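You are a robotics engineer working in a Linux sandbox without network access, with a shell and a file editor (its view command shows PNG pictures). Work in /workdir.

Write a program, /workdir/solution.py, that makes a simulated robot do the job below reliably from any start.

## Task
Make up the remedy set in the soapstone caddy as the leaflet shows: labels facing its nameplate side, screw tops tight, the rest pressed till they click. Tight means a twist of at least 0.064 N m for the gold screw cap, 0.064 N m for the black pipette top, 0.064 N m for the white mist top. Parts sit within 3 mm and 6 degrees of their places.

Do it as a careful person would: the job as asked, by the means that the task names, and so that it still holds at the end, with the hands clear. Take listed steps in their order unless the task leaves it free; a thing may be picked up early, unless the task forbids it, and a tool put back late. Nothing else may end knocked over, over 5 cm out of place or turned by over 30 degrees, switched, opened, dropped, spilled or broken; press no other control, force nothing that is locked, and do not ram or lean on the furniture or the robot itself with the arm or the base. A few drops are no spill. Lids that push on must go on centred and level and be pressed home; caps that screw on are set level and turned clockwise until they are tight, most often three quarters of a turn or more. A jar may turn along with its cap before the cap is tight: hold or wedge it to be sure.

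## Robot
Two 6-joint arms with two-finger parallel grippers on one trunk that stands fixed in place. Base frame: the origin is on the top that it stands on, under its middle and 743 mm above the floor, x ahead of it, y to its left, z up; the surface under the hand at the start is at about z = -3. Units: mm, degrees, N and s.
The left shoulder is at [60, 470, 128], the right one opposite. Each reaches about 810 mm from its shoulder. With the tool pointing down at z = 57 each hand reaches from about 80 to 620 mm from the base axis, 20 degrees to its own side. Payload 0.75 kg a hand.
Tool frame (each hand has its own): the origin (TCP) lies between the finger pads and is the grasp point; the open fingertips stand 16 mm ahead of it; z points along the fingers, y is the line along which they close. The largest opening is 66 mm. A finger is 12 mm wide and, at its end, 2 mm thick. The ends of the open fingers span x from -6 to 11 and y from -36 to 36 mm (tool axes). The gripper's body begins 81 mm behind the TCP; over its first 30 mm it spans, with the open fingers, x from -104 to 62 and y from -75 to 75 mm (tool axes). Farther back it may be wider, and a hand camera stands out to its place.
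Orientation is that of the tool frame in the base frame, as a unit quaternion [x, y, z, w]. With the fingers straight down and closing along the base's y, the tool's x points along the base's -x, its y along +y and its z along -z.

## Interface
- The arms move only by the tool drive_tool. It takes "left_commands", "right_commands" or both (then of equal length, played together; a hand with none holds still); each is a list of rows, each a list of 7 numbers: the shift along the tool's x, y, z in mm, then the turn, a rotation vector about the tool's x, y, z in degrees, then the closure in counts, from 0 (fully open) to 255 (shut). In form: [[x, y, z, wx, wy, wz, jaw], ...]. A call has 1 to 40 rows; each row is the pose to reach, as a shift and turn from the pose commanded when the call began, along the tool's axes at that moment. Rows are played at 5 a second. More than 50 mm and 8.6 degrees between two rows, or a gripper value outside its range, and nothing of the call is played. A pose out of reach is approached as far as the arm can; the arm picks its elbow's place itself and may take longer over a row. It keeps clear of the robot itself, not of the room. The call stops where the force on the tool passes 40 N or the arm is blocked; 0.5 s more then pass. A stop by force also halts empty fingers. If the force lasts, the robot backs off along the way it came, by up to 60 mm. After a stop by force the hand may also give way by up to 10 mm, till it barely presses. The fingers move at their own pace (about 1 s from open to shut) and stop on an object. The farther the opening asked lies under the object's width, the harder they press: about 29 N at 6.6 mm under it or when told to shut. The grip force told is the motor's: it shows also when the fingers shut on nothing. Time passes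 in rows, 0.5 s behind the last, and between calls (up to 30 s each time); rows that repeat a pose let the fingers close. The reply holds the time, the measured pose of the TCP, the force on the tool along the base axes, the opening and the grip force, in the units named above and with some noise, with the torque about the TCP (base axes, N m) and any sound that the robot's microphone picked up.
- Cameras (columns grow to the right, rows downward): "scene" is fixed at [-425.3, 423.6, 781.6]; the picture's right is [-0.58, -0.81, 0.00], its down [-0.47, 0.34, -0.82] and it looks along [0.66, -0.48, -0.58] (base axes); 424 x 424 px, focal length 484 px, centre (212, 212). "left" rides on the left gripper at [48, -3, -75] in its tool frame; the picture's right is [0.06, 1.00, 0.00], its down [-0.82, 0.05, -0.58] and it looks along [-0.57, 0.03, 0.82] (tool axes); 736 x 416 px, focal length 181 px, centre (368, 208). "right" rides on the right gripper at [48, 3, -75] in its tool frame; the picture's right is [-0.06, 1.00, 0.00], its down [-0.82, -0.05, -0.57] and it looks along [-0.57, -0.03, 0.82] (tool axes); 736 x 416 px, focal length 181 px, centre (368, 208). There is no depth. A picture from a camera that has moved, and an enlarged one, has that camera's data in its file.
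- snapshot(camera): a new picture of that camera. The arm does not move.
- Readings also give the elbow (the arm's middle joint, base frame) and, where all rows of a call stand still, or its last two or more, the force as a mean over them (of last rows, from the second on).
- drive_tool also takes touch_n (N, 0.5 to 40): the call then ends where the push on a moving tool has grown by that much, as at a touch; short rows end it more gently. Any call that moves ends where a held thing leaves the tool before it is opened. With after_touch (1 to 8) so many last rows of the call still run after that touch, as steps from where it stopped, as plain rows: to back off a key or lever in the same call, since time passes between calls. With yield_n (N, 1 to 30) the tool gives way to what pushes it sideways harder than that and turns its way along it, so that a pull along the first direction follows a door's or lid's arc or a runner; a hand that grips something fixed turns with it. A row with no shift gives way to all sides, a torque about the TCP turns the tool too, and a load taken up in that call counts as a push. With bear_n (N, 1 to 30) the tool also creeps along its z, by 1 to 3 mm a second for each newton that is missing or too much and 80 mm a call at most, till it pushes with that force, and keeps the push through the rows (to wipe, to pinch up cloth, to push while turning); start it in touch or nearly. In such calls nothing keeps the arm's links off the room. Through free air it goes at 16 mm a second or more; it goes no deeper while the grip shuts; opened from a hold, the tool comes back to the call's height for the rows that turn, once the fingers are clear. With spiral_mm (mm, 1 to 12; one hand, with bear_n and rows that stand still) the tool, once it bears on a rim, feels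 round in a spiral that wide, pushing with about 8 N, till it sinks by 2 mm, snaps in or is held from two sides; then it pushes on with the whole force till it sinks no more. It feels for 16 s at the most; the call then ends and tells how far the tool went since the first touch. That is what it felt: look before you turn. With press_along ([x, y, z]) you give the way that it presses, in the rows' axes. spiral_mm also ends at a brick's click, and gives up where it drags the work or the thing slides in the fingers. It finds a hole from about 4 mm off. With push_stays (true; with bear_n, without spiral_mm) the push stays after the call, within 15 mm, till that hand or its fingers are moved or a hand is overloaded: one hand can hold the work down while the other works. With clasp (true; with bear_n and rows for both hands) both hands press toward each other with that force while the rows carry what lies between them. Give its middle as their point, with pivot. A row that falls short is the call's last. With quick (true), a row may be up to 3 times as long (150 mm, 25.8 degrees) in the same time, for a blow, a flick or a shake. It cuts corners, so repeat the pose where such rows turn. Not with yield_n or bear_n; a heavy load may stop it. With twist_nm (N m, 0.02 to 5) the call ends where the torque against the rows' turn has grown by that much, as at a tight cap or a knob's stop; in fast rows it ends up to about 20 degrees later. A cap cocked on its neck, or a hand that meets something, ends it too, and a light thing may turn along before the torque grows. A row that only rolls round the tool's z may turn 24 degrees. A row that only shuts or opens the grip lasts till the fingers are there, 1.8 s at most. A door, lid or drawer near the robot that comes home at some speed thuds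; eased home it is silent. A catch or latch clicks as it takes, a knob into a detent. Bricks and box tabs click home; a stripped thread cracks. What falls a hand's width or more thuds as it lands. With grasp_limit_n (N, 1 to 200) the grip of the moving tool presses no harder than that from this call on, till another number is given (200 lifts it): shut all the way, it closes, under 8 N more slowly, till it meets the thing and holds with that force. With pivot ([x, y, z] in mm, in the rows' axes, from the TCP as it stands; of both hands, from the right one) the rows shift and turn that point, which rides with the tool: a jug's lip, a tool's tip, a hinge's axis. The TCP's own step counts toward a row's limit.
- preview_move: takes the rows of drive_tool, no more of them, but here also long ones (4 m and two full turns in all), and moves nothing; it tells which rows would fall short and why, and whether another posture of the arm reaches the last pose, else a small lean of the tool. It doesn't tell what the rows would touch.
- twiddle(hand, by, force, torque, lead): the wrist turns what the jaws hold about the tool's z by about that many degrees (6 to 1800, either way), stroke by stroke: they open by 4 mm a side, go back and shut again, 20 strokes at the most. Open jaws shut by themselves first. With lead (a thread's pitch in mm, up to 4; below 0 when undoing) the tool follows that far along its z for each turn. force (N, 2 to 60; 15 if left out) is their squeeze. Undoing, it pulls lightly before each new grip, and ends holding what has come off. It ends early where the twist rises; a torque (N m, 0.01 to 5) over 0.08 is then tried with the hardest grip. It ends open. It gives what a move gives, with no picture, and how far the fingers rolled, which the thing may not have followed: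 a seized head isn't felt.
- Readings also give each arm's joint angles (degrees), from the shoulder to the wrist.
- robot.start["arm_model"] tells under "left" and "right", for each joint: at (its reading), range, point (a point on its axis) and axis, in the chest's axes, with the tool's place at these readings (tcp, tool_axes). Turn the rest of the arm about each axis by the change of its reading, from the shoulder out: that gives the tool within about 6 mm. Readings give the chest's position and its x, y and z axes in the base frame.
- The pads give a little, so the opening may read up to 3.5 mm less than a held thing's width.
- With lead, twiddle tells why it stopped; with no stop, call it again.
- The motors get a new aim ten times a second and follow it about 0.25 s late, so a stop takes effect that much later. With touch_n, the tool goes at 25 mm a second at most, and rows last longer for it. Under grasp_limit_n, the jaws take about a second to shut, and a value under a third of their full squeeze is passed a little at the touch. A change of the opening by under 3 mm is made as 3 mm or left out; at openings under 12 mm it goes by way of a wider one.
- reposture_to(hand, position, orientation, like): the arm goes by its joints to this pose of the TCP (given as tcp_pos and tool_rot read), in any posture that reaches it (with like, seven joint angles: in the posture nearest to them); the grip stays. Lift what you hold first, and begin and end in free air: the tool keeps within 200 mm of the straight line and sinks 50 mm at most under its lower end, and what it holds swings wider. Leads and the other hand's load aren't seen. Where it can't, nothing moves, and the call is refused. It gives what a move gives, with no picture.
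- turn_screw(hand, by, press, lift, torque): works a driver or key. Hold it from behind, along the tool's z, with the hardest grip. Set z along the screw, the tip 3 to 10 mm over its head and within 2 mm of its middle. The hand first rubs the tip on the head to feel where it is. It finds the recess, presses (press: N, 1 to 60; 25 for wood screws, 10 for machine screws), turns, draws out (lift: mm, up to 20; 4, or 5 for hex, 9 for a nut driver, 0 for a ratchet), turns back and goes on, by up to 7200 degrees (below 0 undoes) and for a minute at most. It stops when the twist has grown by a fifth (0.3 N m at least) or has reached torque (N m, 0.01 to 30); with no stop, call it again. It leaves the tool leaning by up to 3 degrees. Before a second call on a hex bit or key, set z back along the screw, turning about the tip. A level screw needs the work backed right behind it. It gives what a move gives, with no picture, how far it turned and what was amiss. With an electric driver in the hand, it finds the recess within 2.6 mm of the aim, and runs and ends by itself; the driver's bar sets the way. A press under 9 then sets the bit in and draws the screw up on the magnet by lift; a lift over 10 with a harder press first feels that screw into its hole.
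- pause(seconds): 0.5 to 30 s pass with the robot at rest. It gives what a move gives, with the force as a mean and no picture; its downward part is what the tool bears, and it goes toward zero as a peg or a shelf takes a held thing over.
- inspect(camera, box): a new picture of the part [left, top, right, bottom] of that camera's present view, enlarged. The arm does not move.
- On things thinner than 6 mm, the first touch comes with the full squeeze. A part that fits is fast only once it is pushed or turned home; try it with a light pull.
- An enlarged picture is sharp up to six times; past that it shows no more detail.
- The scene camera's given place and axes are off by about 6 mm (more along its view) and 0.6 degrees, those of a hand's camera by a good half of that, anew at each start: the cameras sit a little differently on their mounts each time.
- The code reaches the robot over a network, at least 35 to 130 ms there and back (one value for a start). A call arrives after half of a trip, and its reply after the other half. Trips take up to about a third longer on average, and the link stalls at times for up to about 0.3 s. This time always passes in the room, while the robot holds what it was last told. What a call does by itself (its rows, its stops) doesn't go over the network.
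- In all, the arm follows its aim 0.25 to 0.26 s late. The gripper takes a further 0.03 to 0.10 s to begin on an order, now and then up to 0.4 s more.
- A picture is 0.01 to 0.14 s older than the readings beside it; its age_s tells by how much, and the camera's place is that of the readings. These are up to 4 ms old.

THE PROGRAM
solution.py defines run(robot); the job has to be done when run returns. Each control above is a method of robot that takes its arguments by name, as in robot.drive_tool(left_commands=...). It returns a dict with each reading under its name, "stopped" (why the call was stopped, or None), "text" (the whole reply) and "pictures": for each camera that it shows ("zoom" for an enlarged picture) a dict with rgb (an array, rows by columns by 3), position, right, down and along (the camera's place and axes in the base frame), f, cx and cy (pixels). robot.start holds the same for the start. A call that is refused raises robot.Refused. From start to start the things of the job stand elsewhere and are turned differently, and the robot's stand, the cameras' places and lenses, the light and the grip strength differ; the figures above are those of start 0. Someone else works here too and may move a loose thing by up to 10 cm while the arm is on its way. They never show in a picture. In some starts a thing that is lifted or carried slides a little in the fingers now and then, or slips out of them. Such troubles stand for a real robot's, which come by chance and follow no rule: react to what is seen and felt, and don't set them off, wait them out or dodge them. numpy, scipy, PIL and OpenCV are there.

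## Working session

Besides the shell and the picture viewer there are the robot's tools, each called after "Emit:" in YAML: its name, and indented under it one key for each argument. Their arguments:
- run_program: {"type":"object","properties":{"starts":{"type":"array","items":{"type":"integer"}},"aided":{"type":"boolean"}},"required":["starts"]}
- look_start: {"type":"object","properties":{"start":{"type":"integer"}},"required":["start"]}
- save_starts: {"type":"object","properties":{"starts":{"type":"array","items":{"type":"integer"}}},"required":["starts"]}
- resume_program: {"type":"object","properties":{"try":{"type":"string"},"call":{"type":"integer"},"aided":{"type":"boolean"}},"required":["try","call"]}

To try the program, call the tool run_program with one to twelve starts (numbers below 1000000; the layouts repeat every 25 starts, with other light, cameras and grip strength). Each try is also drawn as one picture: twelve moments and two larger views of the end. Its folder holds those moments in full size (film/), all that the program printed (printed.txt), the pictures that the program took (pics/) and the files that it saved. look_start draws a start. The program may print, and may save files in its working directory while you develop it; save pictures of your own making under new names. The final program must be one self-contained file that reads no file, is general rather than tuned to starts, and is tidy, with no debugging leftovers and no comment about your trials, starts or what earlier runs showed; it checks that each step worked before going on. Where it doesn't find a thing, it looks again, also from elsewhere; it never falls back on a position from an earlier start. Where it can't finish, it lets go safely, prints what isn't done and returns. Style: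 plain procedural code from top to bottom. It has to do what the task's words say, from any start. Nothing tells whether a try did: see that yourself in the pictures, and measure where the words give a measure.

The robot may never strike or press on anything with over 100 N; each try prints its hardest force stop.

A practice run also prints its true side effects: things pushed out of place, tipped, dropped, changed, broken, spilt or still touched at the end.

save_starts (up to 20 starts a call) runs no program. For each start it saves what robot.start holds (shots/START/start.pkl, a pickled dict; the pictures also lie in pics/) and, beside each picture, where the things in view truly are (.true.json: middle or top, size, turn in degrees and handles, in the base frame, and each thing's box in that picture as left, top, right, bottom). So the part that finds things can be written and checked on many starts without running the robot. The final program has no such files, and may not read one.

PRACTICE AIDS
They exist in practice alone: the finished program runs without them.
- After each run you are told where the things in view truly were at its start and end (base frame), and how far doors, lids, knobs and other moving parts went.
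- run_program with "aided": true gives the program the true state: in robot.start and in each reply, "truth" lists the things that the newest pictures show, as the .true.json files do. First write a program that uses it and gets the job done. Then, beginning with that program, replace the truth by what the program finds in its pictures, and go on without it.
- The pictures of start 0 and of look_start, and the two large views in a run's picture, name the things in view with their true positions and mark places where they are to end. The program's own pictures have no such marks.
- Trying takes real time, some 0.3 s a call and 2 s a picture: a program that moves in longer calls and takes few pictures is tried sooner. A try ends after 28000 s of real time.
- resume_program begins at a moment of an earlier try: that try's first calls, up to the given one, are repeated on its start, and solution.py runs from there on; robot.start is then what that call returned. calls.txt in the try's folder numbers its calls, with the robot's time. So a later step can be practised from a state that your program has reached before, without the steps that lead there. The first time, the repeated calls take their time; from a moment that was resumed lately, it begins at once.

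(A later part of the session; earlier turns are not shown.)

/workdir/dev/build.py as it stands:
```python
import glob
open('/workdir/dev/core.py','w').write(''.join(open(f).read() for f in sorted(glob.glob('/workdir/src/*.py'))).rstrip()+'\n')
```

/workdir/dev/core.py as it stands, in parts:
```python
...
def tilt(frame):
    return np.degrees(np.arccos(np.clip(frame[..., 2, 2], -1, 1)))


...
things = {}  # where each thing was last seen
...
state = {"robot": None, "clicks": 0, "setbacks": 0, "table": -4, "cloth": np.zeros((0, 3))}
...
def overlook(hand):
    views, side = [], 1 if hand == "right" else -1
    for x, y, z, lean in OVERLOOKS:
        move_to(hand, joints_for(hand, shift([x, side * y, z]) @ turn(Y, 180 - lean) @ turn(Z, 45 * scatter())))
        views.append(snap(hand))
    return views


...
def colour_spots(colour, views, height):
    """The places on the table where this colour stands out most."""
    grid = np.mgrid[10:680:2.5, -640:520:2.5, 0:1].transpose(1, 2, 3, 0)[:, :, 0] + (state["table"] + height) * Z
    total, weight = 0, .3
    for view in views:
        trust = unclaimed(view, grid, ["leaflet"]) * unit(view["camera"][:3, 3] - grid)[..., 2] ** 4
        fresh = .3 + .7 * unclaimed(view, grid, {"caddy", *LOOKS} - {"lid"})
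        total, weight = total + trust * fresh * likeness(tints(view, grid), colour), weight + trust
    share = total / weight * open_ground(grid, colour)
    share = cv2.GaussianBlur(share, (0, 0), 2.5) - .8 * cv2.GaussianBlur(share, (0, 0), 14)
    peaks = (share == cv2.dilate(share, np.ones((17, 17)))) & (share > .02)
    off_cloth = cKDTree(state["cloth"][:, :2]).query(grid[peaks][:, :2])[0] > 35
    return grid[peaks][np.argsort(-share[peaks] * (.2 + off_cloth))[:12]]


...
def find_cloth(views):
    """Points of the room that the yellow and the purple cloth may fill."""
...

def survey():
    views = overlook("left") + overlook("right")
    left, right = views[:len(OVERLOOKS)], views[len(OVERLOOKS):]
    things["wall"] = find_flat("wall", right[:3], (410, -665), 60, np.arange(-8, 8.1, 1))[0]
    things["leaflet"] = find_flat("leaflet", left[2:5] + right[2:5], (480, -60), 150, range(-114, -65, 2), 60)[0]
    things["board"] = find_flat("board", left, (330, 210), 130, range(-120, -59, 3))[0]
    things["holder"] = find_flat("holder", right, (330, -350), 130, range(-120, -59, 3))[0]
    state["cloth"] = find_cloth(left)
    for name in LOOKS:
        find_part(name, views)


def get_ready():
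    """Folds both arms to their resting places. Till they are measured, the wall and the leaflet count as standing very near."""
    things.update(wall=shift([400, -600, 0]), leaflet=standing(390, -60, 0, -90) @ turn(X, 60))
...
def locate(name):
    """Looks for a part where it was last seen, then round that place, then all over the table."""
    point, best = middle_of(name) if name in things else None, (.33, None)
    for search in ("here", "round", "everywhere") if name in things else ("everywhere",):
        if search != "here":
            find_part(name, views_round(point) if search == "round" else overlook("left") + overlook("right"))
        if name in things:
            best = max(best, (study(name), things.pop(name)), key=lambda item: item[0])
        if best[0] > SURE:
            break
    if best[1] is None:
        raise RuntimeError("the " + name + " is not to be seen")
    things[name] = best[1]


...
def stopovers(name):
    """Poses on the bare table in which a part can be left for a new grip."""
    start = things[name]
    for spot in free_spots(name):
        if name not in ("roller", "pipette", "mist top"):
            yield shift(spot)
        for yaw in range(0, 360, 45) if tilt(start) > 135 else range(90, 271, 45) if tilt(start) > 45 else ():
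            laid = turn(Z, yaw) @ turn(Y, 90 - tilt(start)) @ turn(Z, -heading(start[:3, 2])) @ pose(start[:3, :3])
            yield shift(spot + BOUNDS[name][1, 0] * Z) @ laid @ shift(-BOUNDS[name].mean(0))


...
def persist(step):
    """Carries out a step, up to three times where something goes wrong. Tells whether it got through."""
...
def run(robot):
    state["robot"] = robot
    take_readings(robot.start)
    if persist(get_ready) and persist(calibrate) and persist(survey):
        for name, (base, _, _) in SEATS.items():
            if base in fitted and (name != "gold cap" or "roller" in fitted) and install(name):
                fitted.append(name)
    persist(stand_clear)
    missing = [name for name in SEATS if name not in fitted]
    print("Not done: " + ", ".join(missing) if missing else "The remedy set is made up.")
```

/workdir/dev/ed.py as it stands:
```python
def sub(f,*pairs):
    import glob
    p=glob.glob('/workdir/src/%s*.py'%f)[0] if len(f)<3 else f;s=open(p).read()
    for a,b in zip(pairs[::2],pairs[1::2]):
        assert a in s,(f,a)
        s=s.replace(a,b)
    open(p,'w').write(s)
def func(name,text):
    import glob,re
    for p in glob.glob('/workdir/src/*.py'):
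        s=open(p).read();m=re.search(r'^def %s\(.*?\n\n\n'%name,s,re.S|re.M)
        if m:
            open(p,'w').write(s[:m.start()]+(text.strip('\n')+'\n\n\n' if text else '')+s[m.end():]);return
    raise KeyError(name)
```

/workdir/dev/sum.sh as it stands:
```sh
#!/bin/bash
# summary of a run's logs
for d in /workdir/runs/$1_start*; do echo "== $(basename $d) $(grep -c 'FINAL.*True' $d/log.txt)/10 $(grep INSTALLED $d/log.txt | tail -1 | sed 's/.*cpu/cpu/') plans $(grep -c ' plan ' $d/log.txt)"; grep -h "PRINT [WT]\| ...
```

Emit:
run_program:
  starts: [159,161,163,156,168,150]
  aided: true

```text
start 159: the program ran to its end; ended at 1463 s after 1063 calls; force stops 0; side effects: none; picture: runs/039_start159/film.png
truly, at the start (base frame, mm): soapstone caddy middle [310.0, -79.0, 15.0], turned -110.0 degrees; blue square bottle middle [347.0, 294.0, 40.0], turned -83.0 degrees; green square bottle middle [316.0, 155.0, 40.0], turned 157.0 degrees; red square bottle middle [183.0, 268.0, 13.0], turned 114.0 degrees; open balm tin middle [277.0, 215.0, 18.0], turned -83.0 degrees; roller ball insert middle [306.0, -518.0, 6.0], turned -13.0 degrees; gold screw cap middle [358.0, -537.0, 11.0], turned -81.0 degrees; black pipette top middle [301.0, -295.0, 31.0], turned 102.0 degrees; white mist top middle [394.0, -341.0, 57.0], turned -89.0 degrees; red dust cap middle [232.0, -440.0, 11.0], turned 95.0 degrees; orange tin lid middle [314.0, -277.0, 12.0], turned -89.0 degrees; cap holder middle [352.0, -342.0, 29.0], turned -89.0 degrees; bottle board middle [317.0, 220.0, 2.0], turned -83.0 degrees; leaflet middle [601.0, -55.0, 131.0], turned -78.0 degrees
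truly, at the end (base frame, mm): soapstone caddy middle [310.0, -79.0, 15.0], turned -110.0 degrees; blue square bottle middle [343.0, 11.0, 43.0], turned -113.0 degrees; green square bottle middle [322.0, -45.0, 43.0], turned -113.0 degrees; red square bottle middle [301.0, -101.0, 43.0], turned -112.0 degrees; open balm tin middle [278.0, -166.0, 38.0], turned 3.0 degrees; roller ball insert middle [343.0, 11.0, 80.0], turned -84.0 degrees; gold screw cap middle [343.0, 11.0, 79.0], turned -125.0 degrees; black pipette top middle [322.0, -45.0, 62.0], turned -18.0 degrees; white mist top middle [301.0, -101.0, 59.0], turned -173.0 degrees; red dust cap middle [301.0, -101.0, 93.0], turned 52.0 degrees; orange tin lid middle [278.0, -166.0, 48.0], turned -81.0 degrees; yellow t-shirt middle [294.0, 480.0, 33.0], its own corners (two of the hem, then the upper outer ends) [[233.0, 473.0, 0.0], [290.0, 482.0, 0.0], [333.0, 389.0, -1.0], [246.0, 547.0, -1.0]], the middle of its top edge [378.0, 470.0, 0.0], 19% lying open; cap holder middle [352.0, -342.0, 29.0], turned -89.0 degrees; bottle board middle [317.0, 220.0, 2.0], turned -83.0 degrees; purple cloth middle [529.0, 354.0, 16.0], its own corners [[556.0, 395.0, 1.0], [604.0, 275.0, -1.0], [516.0, 377.0, 39.0], [482.0, 451.0, -1.0]], 27% lying open

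start 161: the program ran to its end; ended at 1657 s after 1249 calls; force stops 0; side effects: none; picture: runs/039_start161/film.png
truly, at the start (base frame, mm): soapstone caddy middle [284.0, -56.0, 13.0], turned -98.0 degrees; blue square bottle middle [354.0, 316.0, 38.0], turned -93.0 degrees; green square bottle middle [285.0, 409.0, 16.0], turned 154.0 degrees; red square bottle middle [422.0, 200.0, 11.0], turned 126.0 degrees; open balm tin middle [270.0, 250.0, 16.0], turned -93.0 degrees; roller ball insert middle [483.0, -329.0, 4.0], turned -51.0 degrees; gold screw cap middle [516.0, -358.0, 9.0], turned 137.0 degrees; black pipette top middle [221.0, -418.0, 9.0], turned 120.0 degrees; white mist top middle [375.0, -324.0, 55.0], turned -88.0 degrees; red dust cap middle [385.0, -45.0, 9.0], turned 119.0 degrees; orange tin lid middle [209.0, -259.0, 2.0], turned 111.0 degrees; cap holder middle [333.0, -326.0, 27.0], turned -88.0 degrees; bottle board middle [310.0, 248.0, 0.0], turned -93.0 degrees; leaflet middle [598.0, -54.0, 129.0], turned -85.0 degrees
truly, at the end (base frame, mm): soapstone caddy middle [284.0, -56.0, 13.0], turned -98.0 degrees; blue square bottle middle [298.0, 39.0, 41.0], turned -100.0 degrees; green square bottle middle [289.0, -20.0, 41.0], turned -99.0 degrees; red square bottle middle [281.0, -80.0, 41.0], turned -99.0 degrees; open balm tin middle [272.0, -148.0, 36.0], turned -25.0 degrees; gold screw cap middle [298.0, 39.0, 77.0], turned 128.0 degrees; black pipette top middle [289.0, -20.0, 60.0], turned -25.0 degrees; white mist top middle [281.0, -80.0, 57.0], turned 98.0 degrees; red dust cap middle [281.0, -80.0, 91.0], turned -10.0 degrees; orange tin lid middle [272.0, -148.0, 46.0], turned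 56.0 degrees; yellow t-shirt middle [298.0, 501.0, 27.0], its own corners (two of the hem, then the upper outer ends) [[237.0, 494.0, -2.0], [294.0, 502.0, -2.0], [335.0, 407.0, -3.0], [252.0, 567.0, -3.0]], the middle of its top edge [382.0, 488.0, -2.0], 19% lying open; cap holder middle [333.0, -326.0, 27.0], turned -88.0 degrees; bottle board middle [310.0, 248.0, 0.0], turned -93.0 degrees; purple cloth middle [531.0, 368.0, 14.0], its own corners [[559.0, 409.0, -1.0], [604.0, 288.0, -3.0], [518.0, 392.0, 37.0], [485.0, 466.0, -3.0]], 27% lying open

start 163: the program ran to its end; ended at 1640 s after 1206 calls; force stops 0; side effects: none; picture: runs/039_start163/film.png
truly, at the start (base frame, mm): soapstone caddy middle [345.0, -132.0, 15.0], turned -92.0 degrees; blue square bottle middle [403.0, 255.0, 40.0], turned -92.0 degrees; green square bottle middle [370.0, 36.0, 13.0], turned -151.0 degrees; red square bottle middle [432.0, 88.0, 40.0], turned 14.0 degrees; open balm tin middle [321.0, 188.0, 18.0], turned -92.0 degrees; gold screw cap middle [290.0, -539.0, 10.0], turned 109.0 degrees; black pipette top middle [247.0, -144.0, 11.0], turned 56.0 degrees; white mist top middle [360.0, -391.0, 57.0], turned -93.0 degrees; red dust cap middle [431.0, -442.0, 11.0], turned -48.0 degrees; orange tin lid middle [132.0, -190.0, 4.0], turned -127.0 degrees; yellow t-shirt middle [363.0, 436.0, 33.0], its own corners (two of the hem, then the upper outer ends) [[302.0, 437.0, 0.0], [359.0, 439.0, 0.0], [391.0, 341.0, -1.0], [323.0, 508.0, -1.0]], the middle of its top edge [445.0, 417.0, 0.0], 19% lying open; cap holder middle [318.0, -388.0, 29.0], turned -93.0 degrees; purple cloth middle [582.0, 284.0, 16.0], its own corners [[614.0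, 321.0, 1.0], [647.0, 197.0, -1.0], [571.0, 308.0, 38.0], [546.0, 386.0, -1.0]], 27% lying open; bottle board middle [361.0, 187.0, 2.0], turned -92.0 degrees; leaflet middle [589.0, -146.0, 131.0], turned -104.0 degrees
truly, at the end (base frame, mm): soapstone caddy middle [345.0, -132.0, 15.0], turned -92.0 degrees; blue square bottle middle [349.0, -37.0, 43.0], turned -95.0 degrees; green square bottle middle [347.0, -96.0, 43.0], turned -95.0 degrees; red square bottle middle [344.0, -156.0, 43.0], turned -94.0 degrees; open balm tin middle [342.0, -225.0, 38.0], turned -33.0 degrees; gold screw cap middle [349.0, -37.0, 79.0], turned -3.0 degrees; black pipette top middle [347.0, -96.0, 61.0], turned 11.0 degrees; white mist top middle [344.0, -156.0, 59.0], turned -136.0 degrees; red dust cap middle [344.0, -156.0, 93.0], turned 102.0 degrees; orange tin lid middle [342.0, -225.0, 47.0], turned 165.0 degrees; yellow t-shirt middle [363.0, 436.0, 33.0], its own corners (two of the hem, then the upper outer ends) [[302.0, 437.0, 0.0], [359.0, 439.0, 0.0], [391.0, 341.0, -1.0], [323.0, 508.0, -1.0]], the middle of its top edge [445.0, 417.0, 0.0], 19% lying open; cap holder middle [318.0, -388.0, 29.0], turned -93.0 degrees; bottle board middle [361.0, 187.0, 2.0], turned -92.0 degrees; purple cloth middle [582.0, 284.0, 16.0], its own corners [[614.0, 321.0, 1.0], [647.0, 197.0, -1.0], [571.0, 308.0, 38.0], [546.0, 386.0, -1.0]], 27% lying open

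start 156: the program ran to its end; ended at 1492 s after 1108 calls; force stops 0; side effects: none; picture: runs/039_start156/film.png
truly, at the start (base frame, mm): soapstone caddy middle [337.0, -99.0, 12.0], turned -78.0 degrees; blue square bottle middle [328.0, 271.0, 37.0], turned -82.0 degrees; green square bottle middle [345.0, 56.0, 27.0], turned 81.0 degrees; red square bottle middle [272.0, 337.0, 29.0], turned -131.0 degrees; open balm tin middle [258.0, 191.0, 15.0], turned -82.0 degrees; roller ball insert middle [187.0, -243.0, 3.0], turned 98.0 degrees; gold screw cap middle [348.0, -442.0, 16.0], turned 44.0 degrees; black pipette top middle [256.0, -168.0, 8.0], turned 1.0 degrees; white mist top middle [377.0, -358.0, 54.0], turned -86.0 degrees; red dust cap middle [309.0, -297.0, 16.0], turned -52.0 degrees; orange tin lid middle [203.0, -146.0, 1.0], turned 75.0 degrees; leaflet middle [558.0, -37.0, 128.0], turned -93.0 degrees; bottle board middle [298.0, 196.0, -1.0], turned -82.0 degrees; cap holder middle [335.0, -361.0, 26.0], turned -86.0 degrees
truly, at the end (base frame, mm): soapstone caddy middle [337.0, -99.0, 12.0], turned -78.0 degrees; blue square bottle middle [317.0, -5.0, 40.0], turned -81.0 degrees; green square bottle middle [329.0, -64.0, 40.0], turned -81.0 degrees; red square bottle middle [341.0, -122.0, 40.0], turned -80.0 degrees; open balm tin middle [356.0, -189.0, 35.0], turned 95.0 degrees; gold screw cap middle [317.0, -5.0, 76.0], turned 113.0 degrees; black pipette top middle [329.0, -64.0, 59.0], turned 85.0 degrees; white mist top middle [341.0, -122.0, 56.0], turned 53.0 degrees; red dust cap middle [341.0, -122.0, 90.0], turned -99.0 degrees; orange tin lid middle [356.0, -189.0, 45.0], turned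 -4.0 degrees; yellow t-shirt middle [274.0, 462.0, 29.0], its own corners (two of the hem, then the upper outer ends) [[213.0, 455.0, -3.0], [270.0, 464.0, -3.0], [315.0, 371.0, -4.0], [226.0, 529.0, -4.0]], the middle of its top edge [358.0, 453.0, -3.0], 19% lying open; cap holder middle [335.0, -361.0, 26.0], turned -86.0 degrees; bottle board middle [298.0, 196.0, -1.0], turned -82.0 degrees; purple cloth middle [511.0, 339.0, 13.0], its own corners [[538.0, 380.0, -2.0], [587.0, 261.0, -4.0], [497.0, 362.0, 36.0], [462.0, 435.0, -4.0]], 27% lying open

start 168: the program ran to its end; ended at 1574 s after 1136 calls; force stops 0; side effects: none; picture: runs/039_start168/film.png
truly, at the start (base frame, mm): soapstone caddy middle [323.0, -68.0, 12.0], turned -86.0 degrees; blue square bottle middle [340.0, 292.0, 36.0], turned -85.0 degrees; green square bottle middle [428.0, 80.0, 10.0], turned 53.0 degrees; red square bottle middle [212.0, -108.0, 28.0], turned -168.0 degrees; open balm tin middle [267.0, 216.0, 15.0], turned -85.0 degrees; roller ball insert middle [499.0, -392.0, 2.0], turned 167.0 degrees; gold screw cap middle [442.0, -480.0, 7.0], turned -107.0 degrees; black pipette top middle [487.0, -448.0, 7.0], turned 74.0 degrees; white mist top middle [405.0, -349.0, 54.0], turned -86.0 degrees; red dust cap middle [179.0, -282.0, 8.0], turned -112.0 degrees; orange tin lid middle [280.0, -266.0, 7.0], turned 106.0 degrees; cap holder middle [363.0, -351.0, 26.0], turned -86.0 degrees; bottle board middle [307.0, 219.0, -1.0], turned -85.0 degrees; leaflet middle [569.0, -17.0, 127.0], turned -81.0 degrees
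truly, at the end (base frame, mm): soapstone caddy middle [323.0, -68.0, 12.0], turned -86.0 degrees; blue square bottle middle [317.0, 28.0, 39.0], turned -89.0 degrees; green square bottle middle [321.0, -32.0, 39.0], turned -89.0 degrees; red square bottle middle [325.0, -92.0, 39.0], turned -88.0 degrees; open balm tin middle [329.0, -161.0, 35.0], turned 26.0 degrees; gold screw cap middle [317.0, 28.0, 76.0], turned 18.0 degrees; black pipette top middle [321.0, -32.0, 58.0], turned 16.0 degrees; white mist top middle [325.0, -92.0, 55.0], turned 101.0 degrees; red dust cap middle [325.0, -92.0, 89.0], turned 126.0 degrees; orange tin lid middle [329.0, -161.0, 44.0], turned -105.0 degrees; yellow t-shirt middle [281.0, 483.0, 29.0], its own corners (two of the hem, then the upper outer ends) [[221.0, 475.0, -4.0], [278.0, 486.0, -4.0], [323.0, 393.0, -4.0], [232.0, 549.0, -4.0]], the middle of its top edge [365.0, 476.0, -4.0], 19% lying open; cap holder middle [363.0, -351.0, 26.0], turned -86.0 degrees; bottle board middle [307.0, 219.0, -1.0], turned -85.0 degrees; purple cloth middle [520.0, 364.0, 12.0], its own corners [[546.0, 406.0, -3.0], [597.0, 288.0, -5.0], [506.0, 387.0, 35.0], [470.0, 460.0, -5.0]], 27% lying open

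start 150: the program ran to its end; ended at 1475 s after 1144 calls; force stops 0; side effects: none; picture: runs/039_start150/film.png
truly, at the start (base frame, mm): soapstone caddy middle [305.0, -83.0, 14.0], turned -90.0 degrees; blue square bottle middle [352.0, 285.0, 38.0], turned -92.0 degrees; green square bottle middle [378.0, 3.0, 30.0], turned 69.0 degrees; red square bottle middle [117.0, -126.0, 30.0], turned -32.0 degrees; open balm tin middle [270.0, 218.0, 17.0], turned -92.0 degrees; roller ball insert middle [206.0, -470.0, 4.0], turned -138.0 degrees; gold screw cap middle [202.0, -173.0, 9.0], turned 33.0 degrees; black pipette top middle [291.0, -421.0, 17.0], turned -84.0 degrees; white mist top middle [345.0, -363.0, 56.0], turned -90.0 degrees; red dust cap middle [192.0, -111.0, 10.0], turned 55.0 degrees; orange tin lid middle [537.0, -417.0, 3.0], turned 119.0 degrees; cap holder middle [303.0, -363.0, 28.0], turned -90.0 degrees; bottle board middle [310.0, 216.0, 1.0], turned -92.0 degrees; leaflet middle [559.0, -119.0, 129.0], turned -76.0 degrees; purple cloth middle [533.0, 321.0, 15.0], its own corners [[562.0, 361.0, -1.0], [602.0, 238.0, -3.0], [521.0, 346.0, 37.0], [491.0, 421.0, -3.0]], 27% lying open
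truly, at the end (base frame, mm): soapstone caddy middle [304.0, -83.0, 14.0], turned -90.0 degrees; blue square bottle middle [305.0, 13.0, 41.0], turned -93.0 degrees; green square bottle middle [305.0, -47.0, 41.0], turned -93.0 degrees; red square bottle middle [304.0, -107.0, 41.0], turned -92.0 degrees; open balm tin middle [303.0, -175.0, 37.0], turned 5.0 degrees; roller ball insert middle [305.0, 13.0, 78.0], turned -171.0 degrees; gold screw cap middle [305.0, 13.0, 78.0], turned 12.0 degrees; black pipette top middle [305.0, -47.0, 60.0], turned -2.0 degrees; white mist top middle [304.0, -107.0, 57.0], turned 48.0 degrees; red dust cap middle [304.0, -107.0, 91.0], turned 62.0 degrees; orange tin lid middle [303.0, -175.0, 46.0], turned -51.0 degrees; yellow t-shirt middle [306.0, 462.0, 31.0], its own corners (two of the hem, then the upper outer ends) [[245.0, 460.0, -2.0], [303.0, 465.0, -2.0], [339.0, 369.0, -2.0], [263.0, 533.0, -2.0]], the middle of its top edge [389.0, 448.0, -2.0], 19% lying open; cap holder middle [303.0, -363.0, 28.0], turned -90.0 degrees; bottle board middle [310.0, 216.0, 1.0], turned -92.0 degrees; purple cloth middle [533.0, 321.0, 15.0], its own corners [[562.0, 361.0, -1.0], [602.0, 238.0, -3.0], [521.0, 346.0, 37.0], [491.0, 421.0, -3.0]], 27% lying open
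```

```bash
cd /workdir; cp -r src /tmp/src_039; dev/sum.sh 039; cat runs/039_start159/printed.txt | head; ls runs/039_start159; grep SCREW runs/039_start159/log.txt
```

```text
== 039_start150 10/10 cpu 80 plans 12
362   reply drive_tool {'right hand out of reach, approached as far as the arm can': "row 16 (row 16: the arm would meet the robot's body; short by 10
362 PRINT With the roller: row 16 (row 16: the arm would meet the robot's body; short by 10.0 mm and 9.0 degrees)
1144 PRINT The remedy set is made up.
== 039_start156 10/10 cpu 86 plans 12
1108 PRINT The remedy set is made up.
== 039_start159 10/10 cpu 81 plans 12
1063 PRINT The remedy set is made up.
== 039_start161 10/10 cpu 114 plans 12
1249 PRINT The remedy set is made up.
== 039_start163 10/10 cpu 92 plans 14
1206 PRINT The remedy set is made up.
== 039_start168 10/10 cpu 91 plans 13
1136 PRINT The remedy set is made up.
calls.txt
ck_1002.pkl
ck_124.pkl
ck_166.pkl
ck_207.pkl
ck_254.pkl
ck_324.pkl
ck_386.pkl
ck_589.pkl
ck_768.pkl
ck_958.pkl
d
film
film.png
log.txt
o
pics
printed.txt
solution.py
525 SCREW gold cap False 55 3 4 -1 4 7 5 2 6 3 3 0 6 med 0.04
581 SCREW gold cap True 92 5 3 5 5 6 7 8 9 13 14 18 32 med 0.05
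705 SCREW pipette False 53 3 3 4 1 6 4 4 0 3 6 5 2 med 0.03
760 SCREW pipette True 91 4 7 0 7 2 4 3 5 10 16 18 36 med 0.03
895 SCREW mist top False 53 -1 2 2 3 0 5 1 2 -1 4 3 -1 med 0.02
950 SCREW mist top True 91 5 2 8 -4 1 2 0 5 8 6 14 41 med 0.02
```

```bash
cd /workdir/dev; python3 - <<'E'
from ed import *
sub('g_','''def survey():
    views =''','''def survey():
    """Overlooks the whole table and notes where the large things stand. Gives the views."""
    views =''',
'''    state["cloth"] = find_cloth(left)
''','''    state["cloth"] = find_cloth(left)
    return views


def find_parts():
    views = survey()
''',
'''    """The places on the table where this colour stands out most."""''','''    """The places on the table where this colour stands out most. It counts less on known things, save the flat lid."""''')
sub('h_','''overlook("left") + overlook("right"))''','''survey())''')
sub('l_','''persist(survey)''','''persist(find_parts)''')
sub('i_','''        for yaw in range(0, 360, 45) if tilt(start) > 135 else range(90, 271, 45) if tilt(start) > 45 else ():''','''        for yaw in yaws:''',
'''    start = things[name]
    for spot''','''    start = things[name]
    yaws = range(0, 360, 45) if tilt(start) > 135 else range(90, 271, 45) if tilt(start) > 45 else ()
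    for spot''')
E
python3 build.py; python3 - <<'E'
import ast,re,collections
s=open('/workdir/dev/core.py').read();t=ast.parse(s)
names=[n.name for n in t.body if isinstance(n,ast.FunctionDef)]
for n in t.body:
    if isinstance(n,ast.Assign):
        names+= [x.id for tg in n.targets for x in ast.walk(tg) if isinstance(x,ast.Name)]
    if isinstance(n,(ast.Import,ast.ImportFrom)): names+=[a.asname or a.name for a in n.names]
use=collections.Counter(x.id for x in ast.walk(t) if isinstance(x,ast.Name) and isinstance(x.ctx,ast.Load))
print('unused',[n for n in names if not use[n]])
for f in t.body:
    if isinstance(f,ast.FunctionDef):
        st={x.id for x in ast.walk(f) if isinstance(x,ast.Name) and isinstance(x.ctx,ast.Store)}|{a.arg for a in ast.walk(f) if isinstance(a,ast.arg)}
        ld={x.id for x in ast.walk(f) if isinstance(x,ast.Name) and isinstance(x.ctx,ast.Load)}
        if st-ld-{'_'}: print(f.name,st-ld)
print(max(map(len,s.splitlines())), sum(len(l)>130 for l in s.splitlines()))
E
grep -n "options" core.py
```

```text
unused []
139 16
539:def command(hand, commands, **options):
544:        reply = take_readings(state["robot"].drive_tool(**rows_for(hand, batch), **options))
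611:def set_jaw(hand, width, **options):
615:    command(hand, [arm["joints"] - lag(hand, arm["joints"], 0)] * 6, **options)
1172:        options = [(*cheapest(name, taking, seating, name not in BOTTLES), seat(name), True)]
1176:            options.append((price + min(onward, 400) + 10, *choice, stop, False))
1177:        price, yaw, arm, spin, lean, goal, direct = min(options, key=lambda option: option[0])
```

View /workdir/runs/039_start159/film.png

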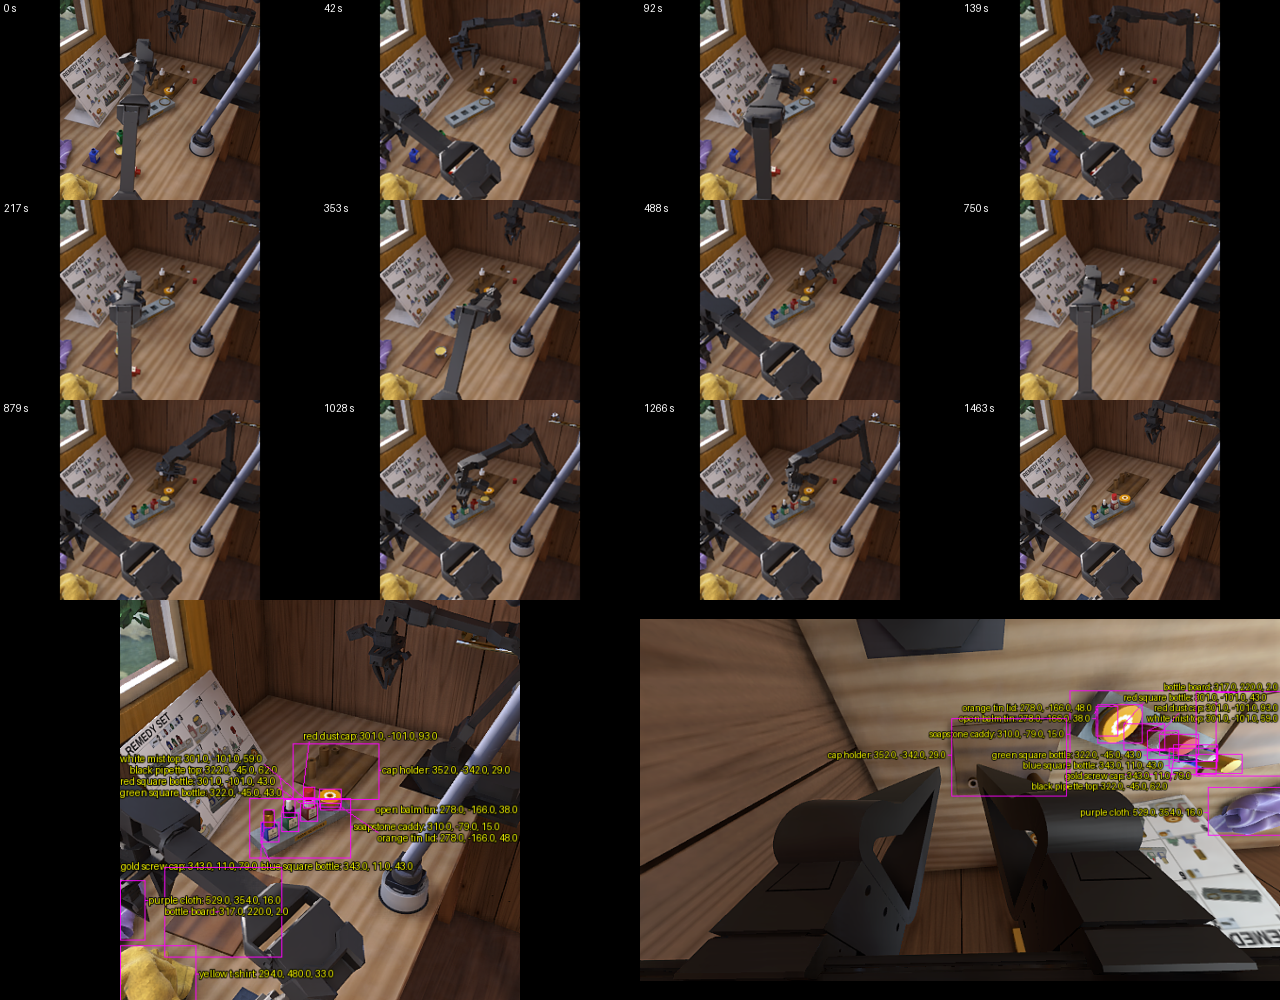

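```bash
cd /workdir/dev; sed -i 's/, \*\*options//' ../src/e_motion.py; python3 build.py; python3 fake.py ../runs/039_start159 && cp core.py ../solution.py && cp core.py /tmp/sol_040.py && cp -r ../src /tmp/src_040; grep -n "open(\|pickle\|import" ../solution.py
```

```text
039_start159 |blue l0/0 |gree l10/9 |red  l55/34 |tin l~0/0 r0/0 |roll r32/59 |gold r~0/0 l39/49 |pipe r35/54 |mist r0/0 |dust r0/0 |lid r0/0
2:import re
4:import cv2
5:import numpy as np
6:from scipy.ndimage import uniform_filter
7:from scipy.optimize import least_squares
8:from scipy.sparse.csgraph import dijkstra
9:from scipy.spatial import cKDTree
10:from scipy.spatial.transform import Rotation
```

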